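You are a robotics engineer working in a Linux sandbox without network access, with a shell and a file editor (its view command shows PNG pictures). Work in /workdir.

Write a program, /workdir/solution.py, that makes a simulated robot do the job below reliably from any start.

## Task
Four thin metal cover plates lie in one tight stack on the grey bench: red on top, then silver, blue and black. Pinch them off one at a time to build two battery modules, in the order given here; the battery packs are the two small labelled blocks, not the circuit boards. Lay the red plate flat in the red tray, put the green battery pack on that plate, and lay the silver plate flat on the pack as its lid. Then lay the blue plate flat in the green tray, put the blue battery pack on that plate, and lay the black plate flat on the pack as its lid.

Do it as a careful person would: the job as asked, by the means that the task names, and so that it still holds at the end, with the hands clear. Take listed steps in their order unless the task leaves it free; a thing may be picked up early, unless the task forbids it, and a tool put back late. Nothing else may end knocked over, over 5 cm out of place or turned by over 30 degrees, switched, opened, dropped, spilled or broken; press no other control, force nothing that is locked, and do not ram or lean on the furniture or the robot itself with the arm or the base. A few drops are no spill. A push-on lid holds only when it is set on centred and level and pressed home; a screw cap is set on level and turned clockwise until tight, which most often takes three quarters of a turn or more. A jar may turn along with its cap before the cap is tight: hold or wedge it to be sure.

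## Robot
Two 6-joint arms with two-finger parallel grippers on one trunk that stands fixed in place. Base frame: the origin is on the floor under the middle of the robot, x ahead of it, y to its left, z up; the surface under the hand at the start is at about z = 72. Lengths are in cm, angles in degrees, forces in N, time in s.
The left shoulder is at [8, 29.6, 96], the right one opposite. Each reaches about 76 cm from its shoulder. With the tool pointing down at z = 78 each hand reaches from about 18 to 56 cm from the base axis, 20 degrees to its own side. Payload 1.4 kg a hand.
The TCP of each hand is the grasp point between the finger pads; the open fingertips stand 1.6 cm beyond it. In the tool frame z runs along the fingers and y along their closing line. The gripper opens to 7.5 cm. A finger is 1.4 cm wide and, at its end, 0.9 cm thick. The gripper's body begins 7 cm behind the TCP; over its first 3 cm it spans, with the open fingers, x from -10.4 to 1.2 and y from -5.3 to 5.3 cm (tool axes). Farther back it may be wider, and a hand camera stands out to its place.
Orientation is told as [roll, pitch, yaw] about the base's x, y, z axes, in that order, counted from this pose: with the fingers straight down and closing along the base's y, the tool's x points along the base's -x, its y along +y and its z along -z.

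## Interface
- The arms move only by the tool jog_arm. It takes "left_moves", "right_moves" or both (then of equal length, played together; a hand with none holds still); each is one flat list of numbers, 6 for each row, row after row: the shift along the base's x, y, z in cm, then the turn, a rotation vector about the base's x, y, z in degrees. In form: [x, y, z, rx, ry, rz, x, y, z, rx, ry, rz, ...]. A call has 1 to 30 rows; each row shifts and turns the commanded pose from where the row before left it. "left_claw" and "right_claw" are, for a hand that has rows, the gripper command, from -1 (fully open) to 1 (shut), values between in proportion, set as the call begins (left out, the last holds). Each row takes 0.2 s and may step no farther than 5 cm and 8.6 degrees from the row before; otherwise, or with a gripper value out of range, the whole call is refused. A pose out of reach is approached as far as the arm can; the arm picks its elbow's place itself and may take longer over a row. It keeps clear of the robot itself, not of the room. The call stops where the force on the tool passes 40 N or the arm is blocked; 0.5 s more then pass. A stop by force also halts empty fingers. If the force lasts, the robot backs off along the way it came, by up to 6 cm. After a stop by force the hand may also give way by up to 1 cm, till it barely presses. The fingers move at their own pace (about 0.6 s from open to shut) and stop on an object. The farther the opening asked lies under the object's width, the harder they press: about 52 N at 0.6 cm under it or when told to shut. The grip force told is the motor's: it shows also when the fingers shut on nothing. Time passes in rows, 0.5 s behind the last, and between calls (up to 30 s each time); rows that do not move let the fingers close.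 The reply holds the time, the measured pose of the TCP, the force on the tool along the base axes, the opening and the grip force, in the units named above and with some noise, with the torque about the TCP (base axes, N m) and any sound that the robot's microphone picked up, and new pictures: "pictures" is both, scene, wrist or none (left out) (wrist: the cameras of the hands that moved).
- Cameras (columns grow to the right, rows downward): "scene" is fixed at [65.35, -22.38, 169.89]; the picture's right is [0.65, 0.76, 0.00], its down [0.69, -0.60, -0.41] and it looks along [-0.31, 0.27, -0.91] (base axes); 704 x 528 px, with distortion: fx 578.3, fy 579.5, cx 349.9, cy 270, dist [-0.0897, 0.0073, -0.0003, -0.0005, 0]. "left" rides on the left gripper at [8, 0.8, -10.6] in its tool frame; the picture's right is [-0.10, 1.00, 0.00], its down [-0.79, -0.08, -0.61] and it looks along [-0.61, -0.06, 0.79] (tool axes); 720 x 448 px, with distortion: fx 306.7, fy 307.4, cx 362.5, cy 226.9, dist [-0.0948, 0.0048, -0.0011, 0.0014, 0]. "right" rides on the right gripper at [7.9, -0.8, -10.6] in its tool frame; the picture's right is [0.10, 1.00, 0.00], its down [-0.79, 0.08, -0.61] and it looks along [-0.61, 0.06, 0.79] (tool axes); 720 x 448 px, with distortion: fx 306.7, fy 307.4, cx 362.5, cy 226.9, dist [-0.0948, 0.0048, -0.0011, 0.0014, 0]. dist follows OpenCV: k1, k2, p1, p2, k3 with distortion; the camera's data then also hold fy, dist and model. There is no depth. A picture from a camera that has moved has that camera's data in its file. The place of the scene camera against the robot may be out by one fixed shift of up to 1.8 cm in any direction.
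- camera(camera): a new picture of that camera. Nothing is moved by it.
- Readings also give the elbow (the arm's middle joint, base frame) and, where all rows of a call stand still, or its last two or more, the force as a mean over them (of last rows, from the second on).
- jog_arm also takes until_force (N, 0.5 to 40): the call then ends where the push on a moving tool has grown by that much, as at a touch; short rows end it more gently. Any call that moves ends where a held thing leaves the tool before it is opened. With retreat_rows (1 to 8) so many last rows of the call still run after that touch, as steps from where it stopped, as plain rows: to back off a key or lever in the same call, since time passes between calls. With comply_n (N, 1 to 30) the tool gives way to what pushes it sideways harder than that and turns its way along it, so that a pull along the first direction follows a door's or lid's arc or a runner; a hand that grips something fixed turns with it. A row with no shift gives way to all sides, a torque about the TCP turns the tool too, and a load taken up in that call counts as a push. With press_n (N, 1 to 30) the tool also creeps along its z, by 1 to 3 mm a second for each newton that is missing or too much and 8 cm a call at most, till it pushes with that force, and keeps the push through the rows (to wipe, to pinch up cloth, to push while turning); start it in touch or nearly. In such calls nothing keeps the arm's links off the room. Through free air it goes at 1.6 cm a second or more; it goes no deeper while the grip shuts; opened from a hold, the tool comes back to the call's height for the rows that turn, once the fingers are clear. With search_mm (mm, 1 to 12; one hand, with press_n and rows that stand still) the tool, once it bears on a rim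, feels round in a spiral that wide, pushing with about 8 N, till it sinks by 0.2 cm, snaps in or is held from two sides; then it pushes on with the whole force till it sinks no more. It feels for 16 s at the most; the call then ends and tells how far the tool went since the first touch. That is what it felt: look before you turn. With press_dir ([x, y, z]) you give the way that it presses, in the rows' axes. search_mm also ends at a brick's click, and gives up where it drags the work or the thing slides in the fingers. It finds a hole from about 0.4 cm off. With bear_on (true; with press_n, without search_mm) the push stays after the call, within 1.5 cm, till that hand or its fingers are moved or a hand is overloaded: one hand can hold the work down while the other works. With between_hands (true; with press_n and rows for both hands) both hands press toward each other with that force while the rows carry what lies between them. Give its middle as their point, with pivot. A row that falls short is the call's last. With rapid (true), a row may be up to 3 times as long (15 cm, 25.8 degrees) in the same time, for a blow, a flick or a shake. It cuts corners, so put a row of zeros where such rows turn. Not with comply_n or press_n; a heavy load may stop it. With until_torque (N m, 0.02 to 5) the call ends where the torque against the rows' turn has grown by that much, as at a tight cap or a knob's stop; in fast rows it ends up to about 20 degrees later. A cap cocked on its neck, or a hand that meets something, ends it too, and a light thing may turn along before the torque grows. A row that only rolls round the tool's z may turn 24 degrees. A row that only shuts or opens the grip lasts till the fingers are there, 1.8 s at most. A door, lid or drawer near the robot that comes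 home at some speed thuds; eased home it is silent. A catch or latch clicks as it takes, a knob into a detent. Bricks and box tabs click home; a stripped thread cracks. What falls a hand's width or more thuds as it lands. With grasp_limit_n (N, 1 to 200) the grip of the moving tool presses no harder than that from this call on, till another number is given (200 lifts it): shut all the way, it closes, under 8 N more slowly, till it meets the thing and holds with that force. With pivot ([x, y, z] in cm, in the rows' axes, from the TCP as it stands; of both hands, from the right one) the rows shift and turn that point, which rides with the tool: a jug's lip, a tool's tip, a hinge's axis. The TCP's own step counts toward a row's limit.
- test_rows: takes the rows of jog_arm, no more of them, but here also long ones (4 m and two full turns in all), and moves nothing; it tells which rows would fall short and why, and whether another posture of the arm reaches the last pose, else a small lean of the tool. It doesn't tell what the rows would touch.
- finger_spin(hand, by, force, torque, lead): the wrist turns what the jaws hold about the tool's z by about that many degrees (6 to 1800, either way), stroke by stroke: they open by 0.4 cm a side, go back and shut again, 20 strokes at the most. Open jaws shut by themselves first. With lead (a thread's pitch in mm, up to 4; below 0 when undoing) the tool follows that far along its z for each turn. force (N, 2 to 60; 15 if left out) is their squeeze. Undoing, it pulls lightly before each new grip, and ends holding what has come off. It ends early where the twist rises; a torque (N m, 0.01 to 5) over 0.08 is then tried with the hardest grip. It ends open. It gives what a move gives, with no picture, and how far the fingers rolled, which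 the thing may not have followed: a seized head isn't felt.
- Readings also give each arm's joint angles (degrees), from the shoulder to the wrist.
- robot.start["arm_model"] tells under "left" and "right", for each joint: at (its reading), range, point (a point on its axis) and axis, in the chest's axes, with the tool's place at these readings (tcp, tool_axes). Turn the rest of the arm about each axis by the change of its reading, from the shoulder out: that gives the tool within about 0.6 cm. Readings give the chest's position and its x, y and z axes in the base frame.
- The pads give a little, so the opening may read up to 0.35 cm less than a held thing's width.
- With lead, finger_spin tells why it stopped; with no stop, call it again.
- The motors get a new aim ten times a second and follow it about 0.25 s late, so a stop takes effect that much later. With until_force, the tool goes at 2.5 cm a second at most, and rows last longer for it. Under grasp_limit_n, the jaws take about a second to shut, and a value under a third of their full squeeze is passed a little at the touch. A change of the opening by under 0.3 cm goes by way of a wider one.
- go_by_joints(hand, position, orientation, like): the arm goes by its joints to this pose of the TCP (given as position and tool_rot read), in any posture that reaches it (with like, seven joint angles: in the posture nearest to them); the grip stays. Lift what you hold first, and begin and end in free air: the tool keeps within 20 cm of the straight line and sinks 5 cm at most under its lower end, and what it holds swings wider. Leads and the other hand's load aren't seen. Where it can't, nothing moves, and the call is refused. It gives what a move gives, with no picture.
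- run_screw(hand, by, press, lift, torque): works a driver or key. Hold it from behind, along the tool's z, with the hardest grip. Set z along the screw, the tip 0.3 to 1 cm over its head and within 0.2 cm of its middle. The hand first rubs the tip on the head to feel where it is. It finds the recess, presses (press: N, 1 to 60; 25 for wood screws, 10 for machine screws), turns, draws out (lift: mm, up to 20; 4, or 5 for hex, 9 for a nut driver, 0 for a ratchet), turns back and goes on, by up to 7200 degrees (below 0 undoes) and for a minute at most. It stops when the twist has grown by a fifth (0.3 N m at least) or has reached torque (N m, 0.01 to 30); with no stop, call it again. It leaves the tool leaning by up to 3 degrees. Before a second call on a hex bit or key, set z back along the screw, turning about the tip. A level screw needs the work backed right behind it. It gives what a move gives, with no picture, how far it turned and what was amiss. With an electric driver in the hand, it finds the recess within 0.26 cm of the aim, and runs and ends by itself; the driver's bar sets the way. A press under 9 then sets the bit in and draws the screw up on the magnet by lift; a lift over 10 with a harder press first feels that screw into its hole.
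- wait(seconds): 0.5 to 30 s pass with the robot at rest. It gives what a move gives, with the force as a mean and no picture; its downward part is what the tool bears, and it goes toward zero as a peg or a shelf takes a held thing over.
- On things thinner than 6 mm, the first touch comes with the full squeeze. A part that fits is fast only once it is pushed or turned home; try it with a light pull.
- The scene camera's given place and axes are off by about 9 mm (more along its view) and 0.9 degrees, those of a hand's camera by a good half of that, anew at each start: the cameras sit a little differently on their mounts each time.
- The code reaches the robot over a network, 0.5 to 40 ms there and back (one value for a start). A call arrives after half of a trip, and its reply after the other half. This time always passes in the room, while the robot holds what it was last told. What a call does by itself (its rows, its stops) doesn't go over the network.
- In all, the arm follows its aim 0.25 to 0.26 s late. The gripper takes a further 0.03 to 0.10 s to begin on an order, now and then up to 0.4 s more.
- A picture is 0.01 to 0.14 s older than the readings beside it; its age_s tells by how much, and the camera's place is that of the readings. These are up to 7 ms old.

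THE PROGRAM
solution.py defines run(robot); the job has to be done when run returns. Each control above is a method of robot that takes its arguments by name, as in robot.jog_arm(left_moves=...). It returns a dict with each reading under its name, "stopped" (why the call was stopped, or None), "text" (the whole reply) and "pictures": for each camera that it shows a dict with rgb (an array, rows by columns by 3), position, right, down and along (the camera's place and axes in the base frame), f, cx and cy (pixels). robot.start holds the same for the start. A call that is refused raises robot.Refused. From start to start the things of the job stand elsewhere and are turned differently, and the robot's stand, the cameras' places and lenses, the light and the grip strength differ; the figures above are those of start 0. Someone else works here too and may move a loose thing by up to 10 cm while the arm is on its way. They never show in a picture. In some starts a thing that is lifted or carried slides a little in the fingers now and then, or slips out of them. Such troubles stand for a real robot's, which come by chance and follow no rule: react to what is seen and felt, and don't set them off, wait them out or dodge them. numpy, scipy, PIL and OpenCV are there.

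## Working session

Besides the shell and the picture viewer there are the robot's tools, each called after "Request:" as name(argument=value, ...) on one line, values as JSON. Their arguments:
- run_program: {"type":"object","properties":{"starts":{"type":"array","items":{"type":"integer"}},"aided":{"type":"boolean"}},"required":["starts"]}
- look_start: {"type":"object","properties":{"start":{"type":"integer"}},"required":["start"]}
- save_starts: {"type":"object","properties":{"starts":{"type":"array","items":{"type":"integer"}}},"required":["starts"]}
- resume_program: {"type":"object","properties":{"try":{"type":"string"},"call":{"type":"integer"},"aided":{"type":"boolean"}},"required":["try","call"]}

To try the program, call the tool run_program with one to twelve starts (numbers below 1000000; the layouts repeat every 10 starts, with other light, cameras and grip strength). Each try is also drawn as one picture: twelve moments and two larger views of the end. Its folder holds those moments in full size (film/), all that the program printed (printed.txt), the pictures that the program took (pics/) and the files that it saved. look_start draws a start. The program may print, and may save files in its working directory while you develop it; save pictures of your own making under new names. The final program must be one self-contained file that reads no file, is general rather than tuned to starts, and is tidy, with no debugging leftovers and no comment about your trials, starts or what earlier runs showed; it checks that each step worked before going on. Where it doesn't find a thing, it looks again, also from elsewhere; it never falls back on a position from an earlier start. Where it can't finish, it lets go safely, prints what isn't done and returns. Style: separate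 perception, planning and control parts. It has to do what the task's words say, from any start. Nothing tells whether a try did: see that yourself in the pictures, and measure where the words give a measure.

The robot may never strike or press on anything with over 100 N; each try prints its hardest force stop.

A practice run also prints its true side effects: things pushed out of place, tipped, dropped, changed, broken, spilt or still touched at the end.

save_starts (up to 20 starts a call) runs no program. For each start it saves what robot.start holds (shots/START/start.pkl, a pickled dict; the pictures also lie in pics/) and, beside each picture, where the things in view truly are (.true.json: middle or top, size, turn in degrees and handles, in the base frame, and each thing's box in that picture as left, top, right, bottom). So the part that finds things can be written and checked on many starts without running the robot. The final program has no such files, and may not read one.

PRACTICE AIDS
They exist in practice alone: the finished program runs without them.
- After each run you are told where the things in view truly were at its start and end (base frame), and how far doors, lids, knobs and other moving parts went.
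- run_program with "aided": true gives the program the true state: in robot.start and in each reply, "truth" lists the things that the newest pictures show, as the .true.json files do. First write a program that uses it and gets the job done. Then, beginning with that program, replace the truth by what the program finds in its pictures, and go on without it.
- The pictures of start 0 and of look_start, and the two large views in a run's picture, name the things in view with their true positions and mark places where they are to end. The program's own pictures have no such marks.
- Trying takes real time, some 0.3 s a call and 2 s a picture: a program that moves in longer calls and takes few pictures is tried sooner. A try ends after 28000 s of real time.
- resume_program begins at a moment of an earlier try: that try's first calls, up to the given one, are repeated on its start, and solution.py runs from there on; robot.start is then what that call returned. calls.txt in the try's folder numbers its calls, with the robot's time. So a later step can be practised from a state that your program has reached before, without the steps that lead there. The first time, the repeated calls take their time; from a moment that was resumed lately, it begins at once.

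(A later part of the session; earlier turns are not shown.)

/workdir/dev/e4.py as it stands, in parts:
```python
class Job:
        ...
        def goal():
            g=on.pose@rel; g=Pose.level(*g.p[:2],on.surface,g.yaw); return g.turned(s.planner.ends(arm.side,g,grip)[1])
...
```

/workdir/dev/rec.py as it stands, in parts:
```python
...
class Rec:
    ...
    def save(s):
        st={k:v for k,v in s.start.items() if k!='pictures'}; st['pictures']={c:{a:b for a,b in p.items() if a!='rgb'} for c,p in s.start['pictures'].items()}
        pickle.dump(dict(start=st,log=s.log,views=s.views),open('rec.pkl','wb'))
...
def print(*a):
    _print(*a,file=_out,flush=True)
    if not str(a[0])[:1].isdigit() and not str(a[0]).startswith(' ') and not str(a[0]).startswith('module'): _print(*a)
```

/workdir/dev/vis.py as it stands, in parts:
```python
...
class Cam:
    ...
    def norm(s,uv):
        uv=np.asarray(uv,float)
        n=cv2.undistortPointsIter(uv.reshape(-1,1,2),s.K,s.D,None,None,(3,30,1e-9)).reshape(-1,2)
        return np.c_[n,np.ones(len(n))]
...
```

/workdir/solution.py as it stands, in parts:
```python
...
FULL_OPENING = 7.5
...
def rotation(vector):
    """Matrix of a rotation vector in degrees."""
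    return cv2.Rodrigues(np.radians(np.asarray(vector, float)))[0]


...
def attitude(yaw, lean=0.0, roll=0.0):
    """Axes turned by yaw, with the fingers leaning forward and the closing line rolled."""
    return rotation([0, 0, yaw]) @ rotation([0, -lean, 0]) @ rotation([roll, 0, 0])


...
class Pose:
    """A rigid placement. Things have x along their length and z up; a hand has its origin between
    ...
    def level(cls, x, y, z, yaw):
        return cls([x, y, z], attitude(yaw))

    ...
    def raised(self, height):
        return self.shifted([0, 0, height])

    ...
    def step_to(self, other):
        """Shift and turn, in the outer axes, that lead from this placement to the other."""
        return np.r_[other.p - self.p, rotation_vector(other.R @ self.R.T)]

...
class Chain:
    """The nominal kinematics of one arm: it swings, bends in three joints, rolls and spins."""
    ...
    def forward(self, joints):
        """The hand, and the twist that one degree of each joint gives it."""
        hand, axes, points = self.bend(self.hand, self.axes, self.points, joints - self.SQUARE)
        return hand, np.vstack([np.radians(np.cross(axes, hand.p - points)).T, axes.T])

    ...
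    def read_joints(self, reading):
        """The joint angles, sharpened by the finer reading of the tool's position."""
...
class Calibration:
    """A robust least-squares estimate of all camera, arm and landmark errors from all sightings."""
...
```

```bash
cd /workdir; cat src/60_planning.py src/70_control.py
```

```text
# ---------------------------------------------------------------------------
# Planning
# ---------------------------------------------------------------------------

class Planner:
    """Chooses grips, places and viewpoints that the arms reach without strain."""

    LEANS = (0, 8, 16, 24, 31)

    def __init__(self, models):
        self.models = models

    def strain(self, side, hand):
        """How near this pose is to the ends of the arm's reach; infinite beyond them."""
        model = self.models[side]
        joints = model.joints_for(hand)
        if joints is None or not 29 < joints[2] < 150:
            return np.inf
        if (joints < model.chain.limits[:, 0] + 4).any() or (joints > model.chain.limits[:, 1] - 4).any():
            return np.inf
        return (max(0, 50 - joints[2]) / 18) ** 2 + (max(0, abs(joints[5]) - 95) / 20) ** 2

    def column_strain(self, side, hand):
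        """The same for coming down to this pose from the carrying height."""
        strain = self.strain(side, hand)
        return strain if np.isinf(strain) else max(strain, self.strain(side, hand.raised(6)))

    @staticmethod
    def grip(shape, lean, roll=0):
        """The hand, in the thing's axes, that grips it across its width."""
        if shape is PLATE:
            return Pose([0, 0, PLATE.size[2] - PINCH_DEPTH], attitude(0, lean))
        height = 0.7 + 3.0 * np.sin(np.radians(abs(roll)))
        return Pose([0.8 * np.tan(np.radians(lean)), 0, height], attitude(0, lean, roll))

    def ends(self, side, pose, grip):
        """The lesser strain of the two ways round that a thing can be held at this pose, and that way."""
        options = [(self.column_strain(side, pose.turned(turn) @ grip), turn) for turn in (0, 180)]
        return min(options)

    def pick_ups(self, shape, pose):
        """For each arm and lean that can take the thing from there: the cost and the hand's pose."""
        options = {}
        for side, lean in product(SIDES, self.LEANS):
            for roll in (0, 7, -7, 14, -14, 21, -21) if shape is PACK else (0,):
                grip = self.grip(shape, lean, roll)
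                strain, turn = self.ends(side, pose, grip)
                cost = strain + (lean / 16) ** 2 + abs(roll) / 2
                if cost < options.get((side, lean), (np.inf,))[0]:
                    options[side, lean] = cost, pose.turned(turn) @ grip
        return options

    def transfer(self, shape, pick_ups, goal):
        """Cost, arm and gripping pose of the best of these pick-ups for bringing a thing to the goal."""
        best = (np.inf, None, None)
        for (side, lean), (cost, hand) in sorted(pick_ups.items(), key=lambda option: option[1][0]):
            if cost < best[0]:
                cost += self.ends(side, goal, self.grip(shape, lean))[0]
                best = (cost, side, hand) if cost < best[0] else best
        return best

    def module_place(self, tray, parts):
        """The pose, in the tray's axes, at which the parts (shape, pick-ups) are stacked most easily."""
        places = [((along / 3.5) ** 2 + (across / 1.5) ** 2 + (0.8 if yaw % 90 else 0),
                   Pose.level(along, across, TRAY_FLOOR, yaw))
                  for along, across, yaw in product((0, 2, -2, 3.5, -3.5), (0, 1, -1), range(0, 180, 15))]
        best, lowest = None, np.inf
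        for cost, place in sorted(places, key=lambda option: option[0]):
            goal = tray.pose @ place
            for shape, pick_ups in parts:
                if cost < lowest:
                    cost += self.transfer(shape, pick_ups, goal)[0]
                    goal = goal.raised(shape.size[2])
            if cost < lowest:
                best, lowest = place, cost
        return best

    def viewpoint(self, side, point, yaw, lean, height):
        """A reachable pose, with about this heading, from which the point shows between the fingers."""
        for ahead, extra, turn in product((0, 4, 8, 12), (0, 15), (0, 20, -20, 45, -45)):
            hand = Pose.level(*point[:2], height, yaw + turn) @ Pose([4 - ahead, 0, 0], attitude(0, lean + extra))
            if self.strain(side, hand) < 1.5:
                return hand
        return None


# ---------------------------------------------------------------------------
# Control
# ---------------------------------------------------------------------------

class Setback(Exception):
    """A step did not work; the job looks again and retries."""


class Arm:
    """Moves one hand to true poses. It aims each joint beyond its goal by the lag that it has learnt."""

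    FRICTION = (0.25, 0.75, 0.55, 0.3, 0.2, 0.2)

    def __init__(self, robot, model):
        self.robot, self.model, self.chain, self.side = robot, model, model.chain, model.chain.side
        self.bias, self.friction = np.zeros(6), np.array(self.FRICTION)
        self.read(robot.start)
        self.command = self.tool_at(self.joints)

    def read(self, reading):
        self.reading = reading
        self.joints = self.chain.read_joints(reading)
        self.opening = reading[self.side + "_opening"]
        self.squeeze = reading[self.side + "_grasp_force"]

    def tool_at(self, joints):
        return self.chain.forward(joints)[0] @ Chain.TOOL_IN_HAND

    @property
    def hand(self):
        return self.model.hand(self.joints)

    def joints_for(self, hand):
        joints = self.model.joints_for(hand)
        if joints is None or (joints < self.chain.limits[:, 0]).any() or (joints > self.chain.limits[:, 1]).any():
            raise Setback(f"a pose is out of the {self.side} arm's reach")
        return joints

    def send(self, aims, **options):
        """Commands these joint angles one after the other."""
        rows = []
        for aim in aims:
            tool = self.tool_at(aim)
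            step = self.command.step_to(tool)
            count = int(max(np.linalg.norm(step[:3]) / 4.8, np.linalg.norm(step[3:]) / 8.3)) + 1
            rows += [step / count] * count
            self.command = tool
        for first in range(0, len(rows), 30):
            moves = {self.side + "_moves": np.ravel(rows[first:first + 30]).tolist()}
            self.read(self.robot.jog_arm(**moves, **options))
            if self.reading["stopped"]:
                self.command = self.tool_at(self.joints + self.bias)
                raise Setback(f"the {self.side} arm stopped: {self.reading['stopped']}")

    def follow(self, path, speed, free):
        """Eases along a path of joint angles at up to that many cm a row; in free air it learns the lag."""
        tools = [self.tool_at(joints) for joints in path]
        steps = np.array([before.step_to(after) for before, after in zip(tools, tools[1:])])
        efforts = np.maximum(np.linalg.norm(steps[:, :3], axis=1), np.linalg.norm(steps[:, 3:], axis=1) / 2.2)
        marks = np.r_[0, np.cumsum(efforts + 1e-6)]
        shares = (1 - np.cos(np.linspace(0, np.pi, int(1.57 * marks[-1] / speed) + 4))) / 2
        joints = np.transpose([np.interp(shares * marks[-1], marks, angles) for angles in np.transpose(path)])
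        senses = np.clip(np.diff(joints, axis=0) / np.diff(shares)[:, None] / 0.12, -1, 1)
        aims = joints[1:] + self.bias + self.friction * senses
        self.send([*aims, aims[-1]])
        if free:
            moved = (self.joints - path[0]) * senses[-1] > 0.25
            shortfall = np.where(moved, np.clip(path[-1] - self.joints, -1, 1), 0)
            self.bias += 0.5 * shortfall
            self.friction = np.clip(self.friction + 0.3 * shortfall * senses[-1], 0.05, 1.5)

    def travel(self, goal, speed=3.5):
        """Swings to a pose; the joints turn evenly, so the way stays within reach."""
        self.follow(np.linspace(self.joints, self.joints_for(goal), 12), speed, free=True)

    def slide(self, goal, speed=1.2, free=True):
        """Goes to a pose along a straight line."""
        start = self.hand
        step = start.step_to(goal)
        between = [Pose(start.p + share * step[:3], rotation(share * step[3:]) @ start.R)
                   for share in np.linspace(0.2, 1, 5)]
        self.follow([self.joints] + [self.joints_for(hand) for hand in between], speed, free)

    def land(self, goal, tolerance):
        """Comes down to a pose, anew if need be, until its height is met within the tolerance."""
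        for _ in range(8):
            self.slide(goal.raised(0.7))
            self.slide(goal, speed=0.3)
            error = self.hand.step_to(goal)
            roll = goal.R[:, 0] @ error[3:]
            if abs(error[2]) + 2.5 * abs(np.radians(roll)) < tolerance and np.linalg.norm(error[:2]) < 0.15:
                return
        raise Setback(f"the {self.side} hand does not settle")

    def feel_down(self, expected, depth):
        """Comes down on a pose in short steps until something stops the hand; returns where it did."""
        self.slide(expected.raised(0.8))
        for lower in np.arange(0.0, depth + 0.6, 0.25):
            before = self.hand
            self.slide(expected.raised(-lower), speed=0.3, free=False)
            if before.p[2] - self.hand.p[2] < 0.06 and self.hand.p[2] - expected.p[2] + lower > 0.3:
                return self.hand
        raise Setback(f"the {self.side} hand felt nothing beneath it")

    def set_opening(self, opening):
        """Moves the fingers while the joints, aimed at where they stand, keep still."""
        claw = float(np.clip(1 - 2 * opening / FULL_OPENING, -1, 1))
        self.send([self.joints + self.bias] * 5, **{self.side + "_claw": claw})
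```

```bash
cd /workdir; cat dev/rec.py dev/load.py dev/e4.py dev/e5.py dev/c1.py
```

```text
# ---- dev recorder ----
import pickle, time as _time
np.set_printoptions(precision=2, suppress=True, linewidth=200)
class Rec:
    def __init__(s, robot):
        s.r=robot; s.start=robot.start; s.Refused=robot.Refused; s.n=0; s.log=[]; s.views=[]; s.truth={}; s.t=0; s.note(robot.start)
    def note(s,o):
        if o.get('truth'): s.truth=o['truth']
        s.t=o.get('time_s',s.t)
    def __getattr__(s, name):
        def call(*a,**k):
            o=getattr(s.r,name)(*a,**k); s.n+=1; s.note(o)
            s.log.append((name,k,{a:b for a,b in o.items() if a!='pictures'}))
            if o.get('stopped'): print('   STOP',s.n,o['stopped'])
            for c,p in (o.get('pictures') or {}).items(): s.pic=dict({a:b for a,b in p.items() if a!='rgb'},png=cv2.imencode('.png',p['rgb'])[1])
            return o
        return call
    def save(s):
        st={k:v for k,v in s.start.items() if k!='pictures'}; st['pictures']={c:{a:b for a,b in p.items() if a!='rgb'} for c,p in s.start['pictures'].items()}
        pickle.dump(dict(start=st,log=s.log,views=s.views),open('rec.pkl','wb'))
_out=open('out.txt','w'); _print=print
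def print(*a):
    _print(*a,file=_out,flush=True)
    if not str(a[0])[:1].isdigit() and not str(a[0]).startswith(' ') and not str(a[0]).startswith('module'): _print(*a)
import glob,pickle,os,json,sys
import numpy as np, cv2
np.set_printoptions(precision=2,suppress=True,linewidth=200)
SRC=''.join(open(f).read() for f in sorted(glob.glob('/workdir/src/[0-9]*.py')))
open('/tmp/sol_src.py','w').write(SRC)
exec(compile(SRC,'/tmp/sol_src.py','exec'))
def shot(s): return pickle.load(open(f'/workdir/shots/{s}/start.pkl','rb'))
def show(ims,cols=2,name='a'):
    ims=list(ims); H=max(i.shape[0] for i in ims); W=max(i.shape[1] for i in ims)
    ims=[cv2.copyMakeBorder(i,0,H-i.shape[0],0,W-i.shape[1],0) for i in ims]
    while len(ims)%cols: ims.append(np.zeros_like(ims[0]))
    cv2.imwrite(f'/workdir/pics/{name}.png',np.vstack([np.hstack(ims[k:k+cols]) for k in range(0,len(ims),cols)])[:,:,::-1])
def draw(im,v,shape,pose,col=(255,255,0)):
    for c,_ in shape.contours:
        for p in outline(v,pose,c)[1]:
            if 0<=p[0]<im.shape[1]-1 and 0<=p[1]<im.shape[0]-1: im[int(p[1]+.5),int(p[0]+.5)]=col
def rec(run): return pickle.load(open(f'/workdir/runs/{run}/rec.pkl','rb'))
def getview(run,V):
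    if 'png' in V['pic']: rgb=cv2.imdecode(V['pic']['png'],1)
    else:
        fs=[f for f in glob.glob(f"/workdir/runs/{run}/pics/*_{V['cam']}.json") if np.abs(np.array(json.load(open(f))['position'])-V['pic']['position']).max()<.012]
        if not fs: return None
        rgb=cv2.imread(fs[0][:-4]+'png')[:,:,::-1].copy()
    v=View(V['cam'],dict(V['pic'],rgb=rgb),V['joints']); v.pose=Pose.of_twist(V['pose']); v.doubt=V['doubt']; v.rgb=rgb
    return v
def crop(v,p,half=80,size=280,im=None):
    c=v.project(np.array(p)); return cv2.resize(cv2.getRectSubPix(v.rgb if im is None else im,(2*half,2*half),(float(c[0]),float(c[1]))),(size,size),interpolation=cv2.INTER_CUBIC)

class Job:
    def __init__(s,robot):
        s.robot=robot; s.world=World(robot.start); s.cal=s.world.calibration; s.planner=Planner(s.cal.models)
        s.arms={h:Arm(robot,s.cal.models[h]) for h in SIDES}; s.held=None; s.parked={h:False for h in SIDES}
    def park(s,arm):
        if s.parked[arm.side]: return
        sg=1 if arm.side=='left' else -1
        if arm.hand.p[2]<CARRY_Z+2: arm.slide(arm.hand.raised(CARRY_Z+3-arm.hand.p[2]),speed=2)
        arm.travel(Pose.level(30,sg*48,90,sg*30)); s.parked[arm.side]=True
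    def use(s,side):
        s.park(s.arms['left' if side=='right' else 'right']); s.parked[side]=False; return s.arms[side]
    def look(s,arm,tag,*things):
        cam=arm.side if arm else 'scene'
        o=s.robot.camera(camera=cam); v=View(cam,o['pictures'][cam],arm.joints if arm else None); s.cal.place(v)
        if arm:
            v=v.behind([arm.hand@S for S in hand_solids(arm.opening)],7)
            v0=v
            if s.held:
                t,inh=s.held
                if t.colour not in('silver','black'):
                    f=fit_outline(v,t.shape,t.colour,arm.hand@inh,np.diag([.3,.2,.15,2,3,3])**2)
                    if f:
                        new=arm.hand.inverse@f.pose; print('    held %.2f %.2f'%(f.visible,f.support),(inh.inverse@new).twist)
                v=v.behind([arm.hand@inh@t.shape.body],6)
            for t in s.world.trays.values():
                if t.pose.distance(arm.hand)<24: s.world.locate(v,t,roam=t.pose.distance(arm.hand)<12)
        out=[]
        for t in things:
            if t.colour in('silver','black'): continue
            ok=s.world.locate(v,t,72.6 if t.shape is PLATE else 72,roam=not arm or t.support is None); f=t.last
            out.append('%s %s %s'%(t.name,ok,'%.2f %.2f'%(f.visible,f.support) if f else ''))
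        print(s.robot.n,'t%.0f'%s.robot.t,'look',cam,tag,out)
        s.robot.views.append(dict(n=s.robot.n,tag=tag,cam=cam,pic=s.robot.pic,joints=v.joints,opening=arm.opening if arm else None,pose=v.pose.twist,doubt=v.doubt,hand=arm.hand.twist if arm else None,
            held=(s.held[0].name,s.held[1].twist) if s.held else None,things={t.name:t.pose.twist for t in s.world.things if t.landmark},truth=s.robot.truth,focus=[t.name for t in things]))
    def calibrate(s,side):
        arm=s.use(side); tray=s.world.trays['red' if side=='left' else 'green']; sh=arm.chain.points[0]
        rad=np.degrees(np.arctan2(*(tray.pose.p-sh)[1::-1])); sg=1 if side=='left' else -1
        for yaw,lean,z in ((-75*sg,0,14),(-30*sg,25,11),(0,0,11),(45*sg,0,9),(90*sg,0,9)):
            h=s.planner.viewpoint(side,tray.pose.p,rad+yaw,lean,72+z)
            if h is None: continue
            arm.travel(h); s.look(arm,'cal')
        print('  errors',arm.model.errors,'lag',arm.bias,arm.friction)
    def aside(s,arm,hand):
        return min((hand.shifted(attitude(hand.yaw)@d) for d in ([1.5,6.5,0],[1.5,-6.5,0],[-1,7,0],[-1,-7,0])),key=lambda h:s.planner.strain(arm.side,h))
    def pick(s,t,goal):
        for k in range(3):
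            cost,side,hand=s.planner.transfer(t.shape,s.planner.pick_ups(t.shape,t.pose),goal)
            arm=s.use(side); grip=t.pose.inverse@hand; old=t.pose
            if k==0: arm.set_opening(6.2 if t.shape is PLATE else 7)
            if arm.hand.p[2]<CARRY_Z-1: arm.slide(arm.hand.raised(CARRY_Z-arm.hand.p[2]))
            arm.travel(hand.raised(CARRY_Z-hand.p[2])); s.look(arm,'pick6',t)
            if t.pose.distance(old)<1.5: break
        print(' grip',t.name,side,'cost %.1f'%cost,grip.twist,arm.joints)
        arm.slide((t.pose@grip).raised(2.5)); s.look(arm,'pick2',t)
        hand=Pose.level(*t.pose.p[:2],t.landmark.anchor.p[2],t.pose.yaw)@grip
        if t.shape is PLATE:
            top=hand.raised(PINCH_DEPTH); zs=[]
            for sg in (-1,1):
                c=arm.feel_down(top@Pose([0,-sg*1.2,0]),.8); zs.append((c@[0,sg*arm.opening/2,0])[2]); arm.slide(c.raised(.8))
                top=top.raised(zs[-1]-top.p[2])
            roll=np.degrees((zs[1]-zs[0])/(arm.opening-2.4+2.4))
            hand=Pose([*hand.p[:2],np.mean(zs)-PINCH_DEPTH],rotation(attitude(hand.yaw)[:,0]*roll)@hand.R)
            n=s.robot.n; arm.land(hand,.035); e=hand.step_to(arm.hand); arm.set_opening(4.7)
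            print('  touch',np.array(zs)-t.surface,'roll %.2f'%roll,'landings',(s.robot.n-n-1)//2,e,'closed',hand.step_to(arm.hand),arm.opening,arm.squeeze)
        else:
            arm.slide(hand); arm.set_opening(3.3); print('  closed',hand.step_to(arm.hand),arm.opening,arm.squeeze)
        pose=t.pose.turned(180*(grip.R[0,0]<0)); s.held=(t,arm.hand.inverse@pose); below=t.support; t.landmark=None
        if below: s.world.put(below,pose,pose.p[2]-.2,World.NEARBY)
        h=arm.hand; arm.slide(h.raised(1),speed=.4); d=h.raised(1).step_to(arm.hand); arm.slide(h.raised(CARRY_Z-pose.p[2])); print('  lift',d,arm.opening,arm.squeeze); s.look(arm,'lifted')
        if below: arm.slide(s.aside(arm,arm.hand),speed=2); s.look(arm,'rest',below)
        return arm
    def place(s,arm,on,rel):
        t,inh=s.held; grip=inh.inverse
        def goal():
            g=on.pose@rel; g=Pose.level(*g.p[:2],on.surface,g.yaw); return g.turned(s.planner.ends(arm.side,g,grip)[1])
        g=goal(); up=(g@grip).raised(CARRY_Z-g.p[2]); arm.travel(s.aside(arm,up),speed=2.5); s.look(arm,'target',on)
        g=goal(); arm.travel((g@grip).raised(CARRY_Z-g.p[2]),speed=2); s.look(arm,'over')
        g=goal(); c=arm.feel_down(g@grip,.8); print('  set',t.name,(g@grip).step_to(c),arm.opening,arm.squeeze,arm.joints)
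        arm.set_opening(6.5); s.held=None; s.world.put(t,g,on.surface,World.NEARBY); t.support=on
        h=arm.hand; arm.slide(h.raised(1),speed=.4); arm.slide(h.raised(3)); s.look(arm,'placed3',t); arm.slide(h.raised(7)); s.look(arm,'placed7',t)
        print('  result',(g.inverse@t.pose).twist)
    def run(s):
        W=s.world
        for a in s.arms.values(): s.park(a)
        P=list(W.plates.values())
        s.look(None,'scene',*W.trays.values(),*W.packs.values(),P[0])
        for a,b in zip(P,P[1:]): a.support=b
        s.calibrate('left'); s.calibrate('right')
        for tray,base,pack,lid in ((W.trays['red'],P[0],W.packs['green'],P[1]),(W.trays['green'],P[2],W.packs['blue'],P[3])):
            pu=s.planner.pick_ups(PLATE,base.pose); t0=_time.process_time()
            rel=s.planner.module_place(tray,[(PLATE,pu),(PACK,s.planner.pick_ups(PACK,pack.pose)),(PLATE,pu)]); print('module',rel.twist,'%.1fs'%(_time.process_time()-t0))
            for t,on in ((base,tray),(pack,base),(lid,pack)):
                r=rel if on is tray else Pose()
                arm=s.pick(t,(on.pose@r).raised(0 if on is tray else on.shape.size[2])); s.place(arm,on,r)
                if t is not base or 1: s.park(arm); s.look(None,'scene')
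def run(robot):
    r=Rec(robot)
    try: Job(r).run()
    except Setback as e: print('SETBACK',e)
    finally: r.save()

def run(robot):
    r=Rec(robot); cal=Calibration(r.start); arm=Arm(r,cal.models['right']); rng=np.random.default_rng(0)
    for G in (Pose.level(44,-27,77,90),Pose([43,8,79],attitude(90,16))):
        arm.travel(G); q0=arm.joints_for(G); up=arm.joints_for(G.raised(1))-q0; J=arm.chain.forward(q0)[1]
        j2=-np.eye(6)[1]/abs(J[2,1]); print(' J',J[:3,:4].tolist(),q0)
        for tag,d,n,pause in (('cart1.2 n5',up*1.2,5,1),('cart1.2 n2',up*1.2,2,1),('cart2 n4',up*2,4,1),('j2 1.2 n5',j2*1.2,5,1),('j2 1.2 n2',j2*1.2,2,1),('j2 1.2 n1',j2*1.2,1,1),('j2 2 n4',j2*2,4,1)):
            E=[];Q=[];S=[]
            for k in range(9):
                q=q0+np.eye(6)[1]*rng.uniform(-.15,.15)+[0,.6,0,0,0,0]
                top=q+d-[0,1.2,0,0,0,0]
                arm.send([(q+top)/2,top]+[top]*pause+[q+d*t for t in np.linspace(1,0,n+1)[1:]]+[q]); Q.append(q-arm.joints); E.append(J@(arm.joints-q))
                if k%3==2:
                    a=arm.joints.copy(); arm.send([a]*5); S.append((J@(arm.joints-a))[:3])
            E=np.array(E[1:]);Q=np.array(Q[1:]); print(' '+tag,'sd',E.std(0)[:5],'lag',Q.mean(0)[1:4],Q.std(0)[1:4],'centre',np.abs(S).max(0))
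    r.save()
from load import *
def trace(run,a,b,side='right'):
    R=pickle.load(open(f'/workdir/runs/{run}/rec.pkl','rb')); st=R['start']; ch=Chain(st,side); cmd=ch.forward(ch.read_joints(st))[0]@Chain.TOOL_IN_HAND
    for n,(name,k,o) in enumerate(R['log'],1):
        if side+'_moves' not in k: continue
        rows=np.reshape(k[side+'_moves'],(-1,6))
        for r in rows: cmd=Pose(cmd.p+r[:3],rotation(r[3:])@cmd.R)
        q=ch.read_joints(o); aim=ch.inverse(cmd@Chain.TOOL_IN_HAND.inverse); h=ch.forward(q)[0]
        if o['stopped']: cmd=h@Chain.TOOL_IN_HAND
        if a<=n<=b: print(n,len(rows),'p',h.p,'q',q,'lag',aim-q,'F',o[side+'_contact_force'],o[side+'_opening'])
if __name__=='__main__': trace(sys.argv[1],int(sys.argv[2]),int(sys.argv[3]),*sys.argv[4:])
```

```bash
cd /workdir; python -c "
from dev.load import *
R=rec('006_start3'); V=R['views'][14]; print(V['tag']); print(V['truth'])
"; for s in 0 2 3 4 6 9; do grep -h "touch\|SETBACK" runs/006_start$s/out.txt; done; grep -h "touch" runs/005_start1/out.txt; cat runs/008_start6/out.txt | head -20
```

```text
rest
[{'name': 'aluminium plate', 'centre': [37.8, -20.5, 78.0], 'size': [8.0, 5.0, 0.2], 'yaw': -90.0, 'tilt': 0, 'foot_top_z': [77.9, 78.1]}, {'name': 'red rework tray', 'centre': [32.7, 10.6, 73.2], 'size': [20.0, 13.0, 2.5], 'yaw': 174.0, 'tilt': 0, 'foot_top_z': [72.0, 74.5]}, {'name': 'battery pack', 'centre': [29.0, 31.6, 73.1], 'size': [3.8, 7.0, 2.2], 'yaw': 121.0, 'tilt': 0, 'foot_top_z': [72.0, 74.2]}, {'name': 'aluminium plate', 'centre': [44.3, -22.0, 72.5], 'size': [8.0, 5.0, 0.2], 'yaw': -89.0, 'tilt': 0, 'foot_top_z': [72.4, 72.6]}, {'name': 'aluminium plate', 'centre': [44.0, -22.0, 72.3], 'size': [8.0, 5.0, 0.2], 'yaw': -90.0, 'tilt': 0, 'foot_top_z': [72.2, 72.4]}, {'name': 'green pass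 tray', 'centre': [41.4, -6.1, 73.2], 'size': [20.0, 13.0, 2.5], 'yaw': -178.0, 'tilt': 0, 'foot_top_z': [72.0, 74.5]}, {'name': 'battery pack', 'centre': [57.9, 16.7, 73.1], 'size': [3.8, 7.0, 2.2], 'yaw': -116.0, 'tilt': 0, 'foot_top_z': [72.0, 74.2]}, {'name': 'aluminium plate', 'centre': [44.0, -22.0, 72.1], 'size': [8.0, 5.0, 0.2], 'yaw': -90.0, 'tilt': 0, 'foot_top_z': [72.0, 72.2]}, {'name': 'circuit board', 'centre': [58.0, -22.0, 72.9], 'size': [10.0, 7.0, 1.9], 'yaw': -86.0, 'tilt': 0, 'foot_top_z': [72.0, 73.8]}, {'name': 'test button', 'centre': [59.2, -39.0, 77.2], 'handles': [[59.2, -39.0, 77.7]], 'moves': 'slides', 'axis': [0.0, 0.0, -1.0], 'now': -0.0, 'shut_open': [0.0, 0.4]}, {'name': 'hex key', 'centre': [65.5, -26.0, 72.2], 'size': [9.5, 3.6, 0.5], 'yaw': -85.0, 'tilt': 0, 'foot_top_z': [72.0, 72.5], 'handles': [[63.9, -25.2, 72.2]]}, {'name': 'flash button', 'centre': [59.2, -44.0, 77.2], 'handles': [[59.2, -44.0, 77.7]], 'moves': 'slides', 'axis': [0.0, 0.0, -1.0], 'now': -0.0, 'shut_open': [0.0, 0.4]}, {'name': 'engrave button', 'centre': [65.0, 50.0, 78.7], 'handles': [[65.0, 50.0, 79.2]], 'moves': 'slides', 'axis': [0.0, 0.0, -1.0], 'now': -0.0, 'shut_open': [0.0, 0.4]}, {'name': 'inspect button', 'centre': [65.0, 42.0, 78.7], 'handles': [[65.0, 42.0, 79.2]], 'moves': 'slides', 'axis': [0.0, 0.0, -1.0], 'now': -0.0, 'shut_open': [0.0, 0.4]}, {'name': 'main switch', 'centre': [65.0, 60.0, 79.1], 'handles': [[65.0, 60.0, 79.9]], 'moves': 'turns', 'axis': [0.0, 0.0, -1.0], 'pivot': [65.0, 60.0, 78.0], 'now': 0.0, 'shut_open': [0.0, 90.0]}, {'name': 'tester lid', 'centre': [72.8, -47.0, 80.0], 'handles': [[66.5, -47.0, 83.3]], 'moves': 'turns', 'axis': [0.0, 1.0, 0.0], 'pivot': [81.0, -47.0, 79.9], 'now': -0.0, 'shut_open': [0.0, 100.0]}]
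  touch [-0.2  -0.19] roll 0.16 landings 3 [ 0.05 -0.04 -0.01  0.01 -0.21 -0.2 ] closed [ 0.01 -0.03  0.01  0.01 -0.16 -0.19] 4.93 15.3
SETBACK the right hand does not settle
  touch [0.15 0.21] roll 0.54 landings 8 [-0.12  0.06  0.01  0.04  0.33  0.05] closed [-0.07  0.05 -0.01  0.06  0.07  0.11] 4.92 11.7
SETBACK the right hand does not settle
  touch [0.1  0.08] roll -0.16 landings 3 [0.04 0.07 0.01 0.21 0.01 0.21] closed [-0.01  0.04  0.04  0.23  0.1   0.08] 4.91 14.4
  touch [-0.04 -0.02] roll 0.23 landings 4 [ 0.12 -0.01 -0.02  0.15 -0.23  0.01] closed [ 0.16 -0.06 -0.02  0.18 -0.32 -0.08] 4.93 14.5
  touch [-0.03  0.  ] roll 0.33 landings 3 [-0.02  0.01 -0.02  0.12  0.13 -0.09] closed [ 0.06  0.05 -0.01  0.18 -0.1  -0.11] 4.93 14.9
SETBACK the right arm stopped: stopped in row 1 (right hand): the held thing left the tool; the commanded pose is now the measured one
  touch [0.01 0.03] roll 0.13 landings 6 [-0.1   0.04 -0.01  0.01  0.16  0.  ] closed [-0.09  0.02  0.03 -0.03  0.16  0.05] 4.9 16.5
  touch [-0.06 -0.08] roll -0.18 landings 2 [ 0.01 -0.01  0.02  0.05 -0.08  0.01] closed [ 0.1   0.02  0.02  0.02 -0.33 -0.01] 4.94 16.2
  touch [-0.11 -0.32] roll -1.90 landings 8 [ 0.08 -0.03  0.01 -0.36 -0.18  0.18] closed [ 0.36 -0.08  0.2  -0.65 -0.64  0.1 ] 4.72 0.2
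SETBACK the right hand does not settle
SETBACK the right hand does not settle
SETBACK the right hand does not settle
 J [[-0.0526255060520648, -0.32546766103341196, -0.6853464742774817, -0.4390535555252264], [0.6631842353817308, -0.06355822785182536, -0.1338363609805818, -0.08573959647057429], [0.0, -0.6261631051274784, -0.3470333596843913, 0.014571017277421681]] [ 11.05  37.26 101.26  41.48  90.   -78.95]
 cart1.2 n5 sd [0.07 0.02 0.07 0.05 0.17] lag [ 0.46  0.55 -0.32] [0.14 0.17 0.16] centre [0.02 0.06 0.08]
 cart1.2 n2 sd [0.07 0.03 0.07 0.03 0.16] lag [ 0.5   0.65 -0.43] [0.1  0.15 0.21] centre [0.05 0.07 0.05]
 cart2 n4 sd [0.04 0.03 0.06 0.02 0.07] lag [ 0.52  0.76 -0.61] [0.06 0.14 0.15] centre [0.07 0.07 0.07]
 j2 1.2 n5 sd [0.08 0.02 0.1  0.05 0.24] lag [ 0.37  0.78 -0.64] [0.19 0.11 0.16] centre [0.05 0.07 0.09]
 j2 1.2 n2 sd [0.08 0.03 0.07 0.05 0.19] lag [ 0.23  0.93 -0.72] [0.14 0.08 0.11] centre [0.29 0.03 0.21]
 j2 1.2 n1 sd [0.08 0.05 0.11 0.06 0.25] lag [ 0.6   0.7  -0.65] [0.2  0.17 0.2 ] centre [0.11 0.06 0.17]
 j2 2 n4 sd [0.07 0.04 0.06 0.04 0.19] lag [ 0.38  0.73 -0.54] [0.1  0.1  0.18] centre [0.17 0.03 0.2 ]
 J [[-0.6634552853176395, -0.209134070533798, -0.34753819283314147, -0.3197399928476655], [0.6456713301380594, -0.21044265829679695, -0.3497127989370413, -0.3217406608445819], [0.0, -0.8909143943841124, -0.4740051502244985, -0.03562626662050827]] [ 45.18  64.76  44.14  59.6   78.8  -43.69]
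 cart1.2 n5 sd [0.02 0.03 0.08 0.08 0.06] lag [-0.2   2.   -1.11] [0.09 0.03 0.01] centre [0.   0.01 0.  ]
 cart1.2 n2 sd [0.01 0.02 0.06 0.05 0.05] lag [-0.21  2.06 -1.09] [0.07 0.03 0.01] centre [0.   0.01 0.  ]
 cart2 n4 sd [0.02 0.02 0.06 0.05 0.05] lag [-0.28  2.16 -1.11] [0.07 0.01 0.01] centre [0.   0.   0.01]
 j2 1.2 n5 sd [0.02 0.03 0.1  0.08 0.08] lag [-0.28  2.22 -1.11] [0.11 0.03 0.01] centre [0.01 0.01 0.01]
 j2 1.2 n2 sd [0.02 0.02 0.07 0.06 0.05] lag [-0.37  2.26 -1.11] [0.08 0.01 0.02] centre [0.01 0.01 0.03]
 j2 1.2 n1 sd [0.02 0.02 0.09 0.07 0.07] lag [-0.45  2.32 -1.1 ] [0.1  0.   0.01] centre [0.   0.01 0.  ]
 j2 2 n4 sd [0.02 0.02 0.08 0.06 0.06] lag [-0.49  2.34 -1.09] [0.09 0.01 0.01] centre [0. 0. 0.]grep: runs/005_start1/out.txt: No such file or directory
```

```bash
cd /workdir; cat > src/70_control.py <<'EOF'


# ---------------------------------------------------------------------------
# Control
# ---------------------------------------------------------------------------

class Setback(Exception):
    """A step did not work; the job looks again and retries."""


class Arm:
    """Moves one hand to true poses, aiming each joint beyond its goal by what friction holds it back."""

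    FRICTION = np.array([0.25, 0.65, 0.45, 0.3, 0.2, 0.2])
    SHOULDER = np.array([0.0, 1.0, 0.0, 0.0, 0.0, 0.0])

    def __init__(self, robot, model):
        self.robot, self.model, self.chain, self.side = robot, model, model.chain, model.chain.side
        self.read(robot.start)
        self.aim = self.joints
        self.lag, self.lag_joints, self.landings = np.zeros(6), np.zeros(6), 0

    def read(self, reading):
        self.reading = reading
        self.joints = self.chain.read_joints(reading)
        self.opening = reading[self.side + "_opening"]
        self.squeeze = reading[self.side + "_grasp_force"]

    def tool_at(self, joints):
        return self.chain.forward(joints)[0] @ Chain.TOOL_IN_HAND

    @property
    def hand(self):
        return self.model.hand(self.joints)

    def joints_for(self, hand):
        joints = self.model.joints_for(hand)
        if joints is None or (joints < self.chain.limits[:, 0]).any() or (joints > self.chain.limits[:, 1]).any():
            raise Setback(f"a pose is out of the {self.side} arm's reach")
        return joints

    def send(self, aims, **options):
        """Commands these joint angles one after the other."""
        rows = []
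        for aim in aims:
            step = self.tool_at(self.aim).step_to(self.tool_at(aim))
            count = int(max(np.linalg.norm(step[:3]) / 4.8, np.linalg.norm(step[3:]) / 8.3)) + 1
            rows += [step / count] * count
            self.aim = aim
        for first in range(0, len(rows), 30):
            moves = {self.side + "_moves": np.ravel(rows[first:first + 30]).tolist()}
            self.read(self.robot.jog_arm(**moves, **options))
            if self.reading["stopped"]:
                self.aim = self.joints
                raise Setback(f"the {self.side} arm stopped: {self.reading['stopped']}")

    def aims_along(self, path, speed):
        """Aims that ease along a path of joint angles at up to that many cm a row."""
        tools = [self.tool_at(joints) for joints in path]
        steps = np.array([before.step_to(after) for before, after in zip(tools, tools[1:])])
        efforts = np.maximum(np.linalg.norm(steps[:, :3], axis=1), np.linalg.norm(steps[:, 3:], axis=1) / 2.2)
        marks = np.r_[0, np.cumsum(efforts + 1e-6)]
        shares = (1 - np.cos(np.linspace(0, np.pi, int(1.57 * marks[-1] / speed) + 4))) / 2
        joints = np.transpose([np.interp(shares * marks[-1], marks, angles) for angles in np.transpose(path)])
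        senses = np.clip(np.diff(joints, axis=0) / np.diff(shares)[:, None] / 0.6, -1, 1)
        return list(joints[1:] + self.FRICTION * senses)

    def travel(self, goal, speed=3.5):
        """Swings to a pose; the joints turn evenly, so the way stays within reach."""
        aims = self.aims_along(np.linspace(self.joints, self.joints_for(goal), 12), speed)
        self.send(aims + aims[-1:])

    def slide(self, goal, speed=1.2):
        """Goes to a pose along a straight line."""
        start = self.hand
        step = start.step_to(goal)
        between = [Pose(start.p + share * step[:3], rotation(share * step[3:]) @ start.R)
                   for share in np.linspace(0.2, 1, 5)]
        aims = self.aims_along([self.joints] + [self.joints_for(hand) for hand in between], speed)
        self.send(aims + aims[-1:])

    def hop(self, goal):
        """Rises 2 cm over a pose and comes down on it, always alike, so that the joints lag alike."""
        joints = self.joints_for(goal)
        rise = self.joints_for(goal.raised(2)) - joints
        if np.abs(joints - self.lag_joints).max() > 8:
            self.lag, self.landings = -self.FRICTION * np.clip(rise / 0.6, -1, 1), 0
        self.lag_joints = joints
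        low = joints + self.lag
        top = low + rise - 1.2 * self.SHOULDER
        clear = self.aim + rise / 2 - 1.2 * self.SHOULDER
        self.send([clear, top, top] + [low + share * rise for share in (0.75, 0.5, 0.25, 0, 0)])
        return joints - self.joints

    def land(self, goal, tolerance):
        """Hops onto a pose in free air, learning the lag, until its height is met within the tolerance."""
        for _ in range(25):
            shortfall = self.hop(goal)
            self.landings += 1
            self.lag = self.lag + shortfall * max(1 / self.landings, 0.25)
            error = self.hand.step_to(goal)
            if abs(error[2]) < tolerance and np.linalg.norm(error[:2]) < 0.13 + tolerance:
                return
        raise Setback(f"the {self.side} hand does not settle")

    def feel_down(self, expected, depth):
        """Comes down on a pose and, by the shoulder alone, lower until something bears the hand."""
        self.land(expected.raised(0.7), 0.15)
        joints = self.joints_for(expected)
        press = self.SHOULDER / abs(self.chain.forward(joints)[1][2, 1])
        self.send(np.linspace(self.aim, joints + self.lag, 4)[1:].tolist())
        for lower in np.arange(0.55, depth + 0.6, 0.3):
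            before = self.hand
            self.send([joints + self.lag + lower * press] * 2)
            if self.hand.p[2] > max(before.p[2] - 0.15, expected.p[2] - lower + 0.33):
                return self.hand
        raise Setback(f"the {self.side} hand felt nothing beneath it")

    def relax(self):
        """Takes the push off the shoulder."""
        self.send([self.aim + self.SHOULDER * (self.joints - self.aim + self.lag - self.FRICTION)])

    def set_opening(self, opening):
        claw = float(np.clip(1 - 2 * opening / FULL_OPENING, -1, 1))
        self.send([self.aim], **{self.side + "_claw": claw})
EOF
sed -i 's/self.send(np.linspace(self.aim, joints + self.lag, 4)\[1:\].tolist())/self.send(np.linspace(self.aim, joints + self.lag, 4)[1:])/' src/70_control.py
cat > dev/e6.py <<'EOF'

def run(robot):
    r=Rec(robot); cal=Calibration(r.start); arm=Arm(r,cal.models['right'])
    for phase in (0,1):
        if phase:
            G=Pose.level(34,-40,88,0); q=arm.joints_for(G); T=arm.tool_at(q)
            o=r.go_by_joints(hand='right',position=T.p.tolist(),orientation=[0,0,0],like=np.insert(q,2,0).tolist()); arm.read(o); arm.aim=q; print('gbj',q-arm.joints,o['text'][:200].replace('\n',' '))
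        for G in (Pose.level(44,-27,77,90),Pose([43,8,79],attitude(90,16)),Pose.level(30,-20,79,0)):
            arm.travel(G); e=G.step_to(arm.hand); E=[]
            for k in range(5):
                s=arm.hop(G); arm.landings+=1; arm.lag=arm.lag+s*max(1/arm.landings,.25); E.append(G.step_to(arm.hand)[:3])
            print('P',phase,'travel',e[:3],'lag',arm.lag,'z',np.array(E)[:,2],'xy',np.linalg.norm(np.array(E)[:,:2],axis=1))
    r.save()
EOF
cat src/[0-9]*.py dev/rec.py dev/e6.py > solution.py
```

```text
(no output)
```

Request:
run_program(starts=[6,9], aided=true)

```text
start 6: the program ran to its end; ended at 69 s after 37 calls; force stops 0; side effects: none; picture: runs/009_start6/film.png
truly, at the start (base frame, cm): aluminium plate middle [44.0, -27.0, 72.7], turned -90.0 degrees; red rework tray middle [43.3, 8.1, 73.2], turned 19.0 degrees; battery pack middle [33.9, 29.2, 73.1], turned 44.0 degrees; aluminium plate middle [44.0, -27.0, 72.5], turned -90.0 degrees; aluminium plate middle [44.0, -27.0, 72.3], turned -90.0 degrees; green pass tray middle [47.2, -12.3, 73.2], turned -4.0 degrees; battery pack middle [60.3, 13.8, 73.1], turned -31.0 degrees; aluminium plate middle [44.0, -27.0, 72.1], turned -90.0 degrees; inspect button middle [65.0, 37.0, 78.7], slid to -0.0 (shut 0.0, open 0.4); test button middle [59.2, -44.0, 77.2], slid to -0.0 (shut 0.0, open 0.4); flash button middle [59.2, -49.0, 77.2], slid to -0.0 (shut 0.0, open 0.4); engrave button middle [65.0, 45.0, 78.7], slid to -0.0 (shut 0.0, open 0.4)
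truly, at the end (base frame, cm): aluminium plate middle [44.0, -27.0, 72.7], turned -90.0 degrees; red rework tray middle [43.3, 8.1, 73.2], turned 19.0 degrees; battery pack middle [33.9, 29.2, 73.1], turned 44.0 degrees; aluminium plate middle [44.0, -27.0, 72.5], turned -90.0 degrees; aluminium plate middle [44.0, -27.0, 72.3], turned -90.0 degrees; green pass tray middle [47.2, -12.3, 73.2], turned -4.0 degrees; battery pack middle [60.3, 13.8, 73.1], turned -31.0 degrees; aluminium plate middle [44.0, -27.0, 72.1], turned -90.0 degrees; inspect button middle [65.0, 37.0, 78.7], slid to -0.0 (shut 0.0, open 0.4); kitchen scale tare button middle [80.4, 13.5, 73.9], slid to -0.0 (shut 0.0, open 0.2); circuit board middle [58.0, -27.0, 72.9], turned -86.0 degrees; circuit board middle [82.0, 0.0, 72.9], turned 3.0 degrees; reset button middle [73.0, 34.5, 78.7], slid to -0.0 (shut 0.0, open 0.4); engrave button middle [65.0, 45.0, 78.7], slid to -0.0 (shut 0.0, open 0.4); hex key middle [65.5, -31.0, 72.2], turned -85.0 degrees
truly, parts that move: inspect button slides from 0 (shut) to 4 (open) mm: -0 at the start, -0 to -0 on the way, -0 at the end; test button slides from 0 (shut) to 4 (open) mm: -0 at the start, -0 to -0 on the way, -0 at the end; flash button slides from 0 (shut) to 4 (open) mm: -0 at the start, -0 to -0 on the way, -0 at the end; engrave button slides from 0 (shut) to 4 (open) mm: -0 at the start, -0 to -0 on the way, -0 at the end; tester lid turns from 0 (shut) to 100 (open) degrees: -0 at the start, -0 to -0 on the way, -0 at the end; sprung pin bed slides from 0 (shut) to 1 (open) mm: -0 at the start, -0 to -0 on the way, -0 at the end; tester lid clamp turns from 0 (shut) to 90 (open) degrees: 90 at the start, 90 to 90 on the way, 90 at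 the end; kitchen scale tare button slides from 0 (shut) to 2 (open) mm: -0 at the start, -0 to -0 on the way, -0 at the end
P 0 travel [-0.31 -0.03 -0.26] lag [ 0.14  0.58  0.36 -0.19  0.24  0.08] z [-0.1   0.01  0.06  0.   -0.07] xy [0.09 0.09 0.15 0.07 0.08]
P 0 travel [ 0.07 -0.22 -0.01] lag [ 0.35  1.3  -1.08  0.2  -0.27  0.9 ] z [-0.01 -0.01 -0.01 -0.01 -0.02] xy [0.23 0.22 0.22 0.22 0.21]
P 0 travel [-0.15 -0.29  0.26] lag [ 0.47  1.04  0.13 -0.78 -0.03  1.07] z [ 0.13  0.02 -0.03 -0.08  0.02] xy [0.49 0.1  0.09 0.05 0.11]
gbj [-0.15 -0.6  -0.48  0.38 -0.29 -0.44] time_s: 40.5 left_position: [34.6, 19.31, 97.42] left_tool_rot: [0.2, -0.4, -0.1] left_contact_force: [-0.5, 0.6, -1.7] left_wrist_torque: [0.0, -0.01, -0.01] left_opening: 7.49 left_grasp_force: 0.0 
P 1 travel [ 0.02  0.08 -0.01] lag [ 0.05  0.59  0.38 -0.31  0.07  0.08] z [-0.04 -0.02  0.02 -0.06 -0.03] xy [0.03 0.07 0.05 0.08 0.06]
P 1 travel [ 0.1  -0.18 -0.  ] lag [ 0.07  0.73  0.09 -0.34 -1.11  0.41] z [-0. -0. -0. -0. -0.] xy [0.2  0.2  0.19 0.18 0.18]
P 1 travel [13.1  27.84 -0.  ] lag [ -60.57 -108.63  190.32  -53.82   22.42  143.51] z [-0.   -0.   -0.62 -2.46 -4.94] xy [30.77 30.77 31.1  31.32 31.85]

start 9: the program ran to its end; ended at 65 s after 37 calls; force stops 0; side effects: none; picture: runs/009_start9/film.png
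truly, at the start (base frame, cm): aluminium plate middle [44.0, -27.0, 72.7], turned -90.0 degrees; red rework tray middle [35.9, 5.1, 73.2], turned -179.0 degrees; battery pack middle [39.3, 19.9, 73.1], turned 152.0 degrees; aluminium plate middle [44.0, -27.0, 72.5], turned -90.0 degrees; aluminium plate middle [44.0, -27.0, 72.3], turned -90.0 degrees; green pass tray middle [36.6, -12.0, 73.2], turned 15.0 degrees; battery pack middle [62.1, 17.0, 73.1], turned 180.0 degrees; aluminium plate middle [44.0, -27.0, 72.1], turned -90.0 degrees; circuit board middle [58.0, -27.0, 72.9], turned -86.0 degrees; test button middle [59.2, -44.0, 77.2], slid to -0.0 (shut 0.0, open 0.4); hex key middle [65.5, -31.0, 72.2], turned -85.0 degrees; flash button middle [59.2, -49.0, 77.2], slid to -0.0 (shut 0.0, open 0.4)
truly, at the end (base frame, cm): aluminium plate middle [44.0, -27.0, 72.7], turned -90.0 degrees; red rework tray middle [35.9, 5.1, 73.2], turned -179.0 degrees; battery pack middle [39.3, 19.9, 73.1], turned 152.0 degrees; aluminium plate middle [44.0, -27.0, 72.5], turned -90.0 degrees; aluminium plate middle [44.0, -27.0, 72.3], turned -90.0 degrees; green pass tray middle [36.6, -12.0, 73.2], turned 15.0 degrees; battery pack middle [62.1, 17.0, 73.1], turned 180.0 degrees; aluminium plate middle [44.0, -27.0, 72.1], turned -90.0 degrees; circuit board middle [58.0, -27.0, 72.9], turned -86.0 degrees; kitchen scale tare button middle [80.4, 13.5, 73.9], slid to -0.0 (shut 0.0, open 0.2); inspect button middle [65.0, 37.0, 78.7], slid to -0.0 (shut 0.0, open 0.4); circuit board middle [82.0, 0.0, 72.9], turned 3.0 degrees; hex key middle [65.5, -31.0, 72.2], turned -85.0 degrees; reset button middle [73.0, 34.5, 78.7], slid to -0.0 (shut 0.0, open 0.4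)
truly, parts that move: test button slides from 0 (shut) to 4 (open) mm: -0 at the start, -0 to -0 on the way, -0 at the end; flash button slides from 0 (shut) to 4 (open) mm: -0 at the start, -0 to -0 on the way, -0 at the end; tester lid turns from 0 (shut) to 100 (open) degrees: -0 at the start, -0 to -0 on the way, -0 at the end; sprung pin bed slides from 0 (shut) to 1 (open) mm: -0 at the start, -0 to -0 on the way, -0 at the end; tester lid clamp turns from 0 (shut) to 90 (open) degrees: 90 at the start, 90 to 90 on the way, 90 at the end; kitchen scale tare button slides from 0 (shut) to 2 (open) mm: -0 at the start, -0 to -0 on the way, -0 at the end; inspect button slides from 0 (shut) to 4 (open) mm: -0 at the start, -0 to -0 on the way, -0 at the end; reset button slides from 0 (shut) to 4 (open) mm: -0 at the start, -0 to -0 on the way, -0 at the end
P 0 travel [-0.08  0.07 -0.06] lag [-0.15  0.6   0.23 -0.07  0.03 -0.28] z [-0.02 -0.07 -0.1  -0.09 -0.02] xy [0.09 0.21 0.08 0.05 0.07]
P 0 travel [ 1.62 -3.31 -0.35] lag [ 6.23  8.16 -6.27 -2.09 -2.23  6.67] z [-0.21  0.09  3.42  5.05  5.06] xy [3.77 3.68 1.73 1.71 1.71]
P 0 travel [19.04 21.06 14.05] lag [-45.22 -85.44 223.54 -98.53  11.68 152.  ] z [14.72 15.02 13.53 11.89 10.13] xy [28.43 28.3  25.44 25.6  26.43]
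gbj [-0.17 -0.66  0.35  0.34 -0.5   0.35] time_s: 33.3 left_position: [29.69, 15.39, 98.35] left_tool_rot: [0.3, 0.0, -0.1] left_contact_force: [0.8, -0.5, -0.3] left_wrist_torque: [-0.02, 0.01, 0.03] left_opening: 7.52 left_grasp_force: 0.1 
P 1 travel [0.35 0.19 0.06] lag [-0.05  0.64  0.17 -0.14  0.1  -0.03] z [-0.1  -0.01  0.   -0.03 -0.03] xy [0.09 0.2  0.06 0.   0.03]
P 1 travel [ 1.71 -3.17 -0.24] lag [ 6.23  7.72 -4.72 -3.15 -1.96  6.71] z [-0.21  0.39  3.78  5.15  5.15] xy [3.72 3.67 1.65 1.64 1.64]
P 1 travel [18.48 21.67 13.65] lag [-46.67 -87.8  224.08 -97.54  13.85 151.01] z [14.16 14.51 12.65 10.75  9.12] xy [28.51 28.55 26.55 26.74 27.48]
```

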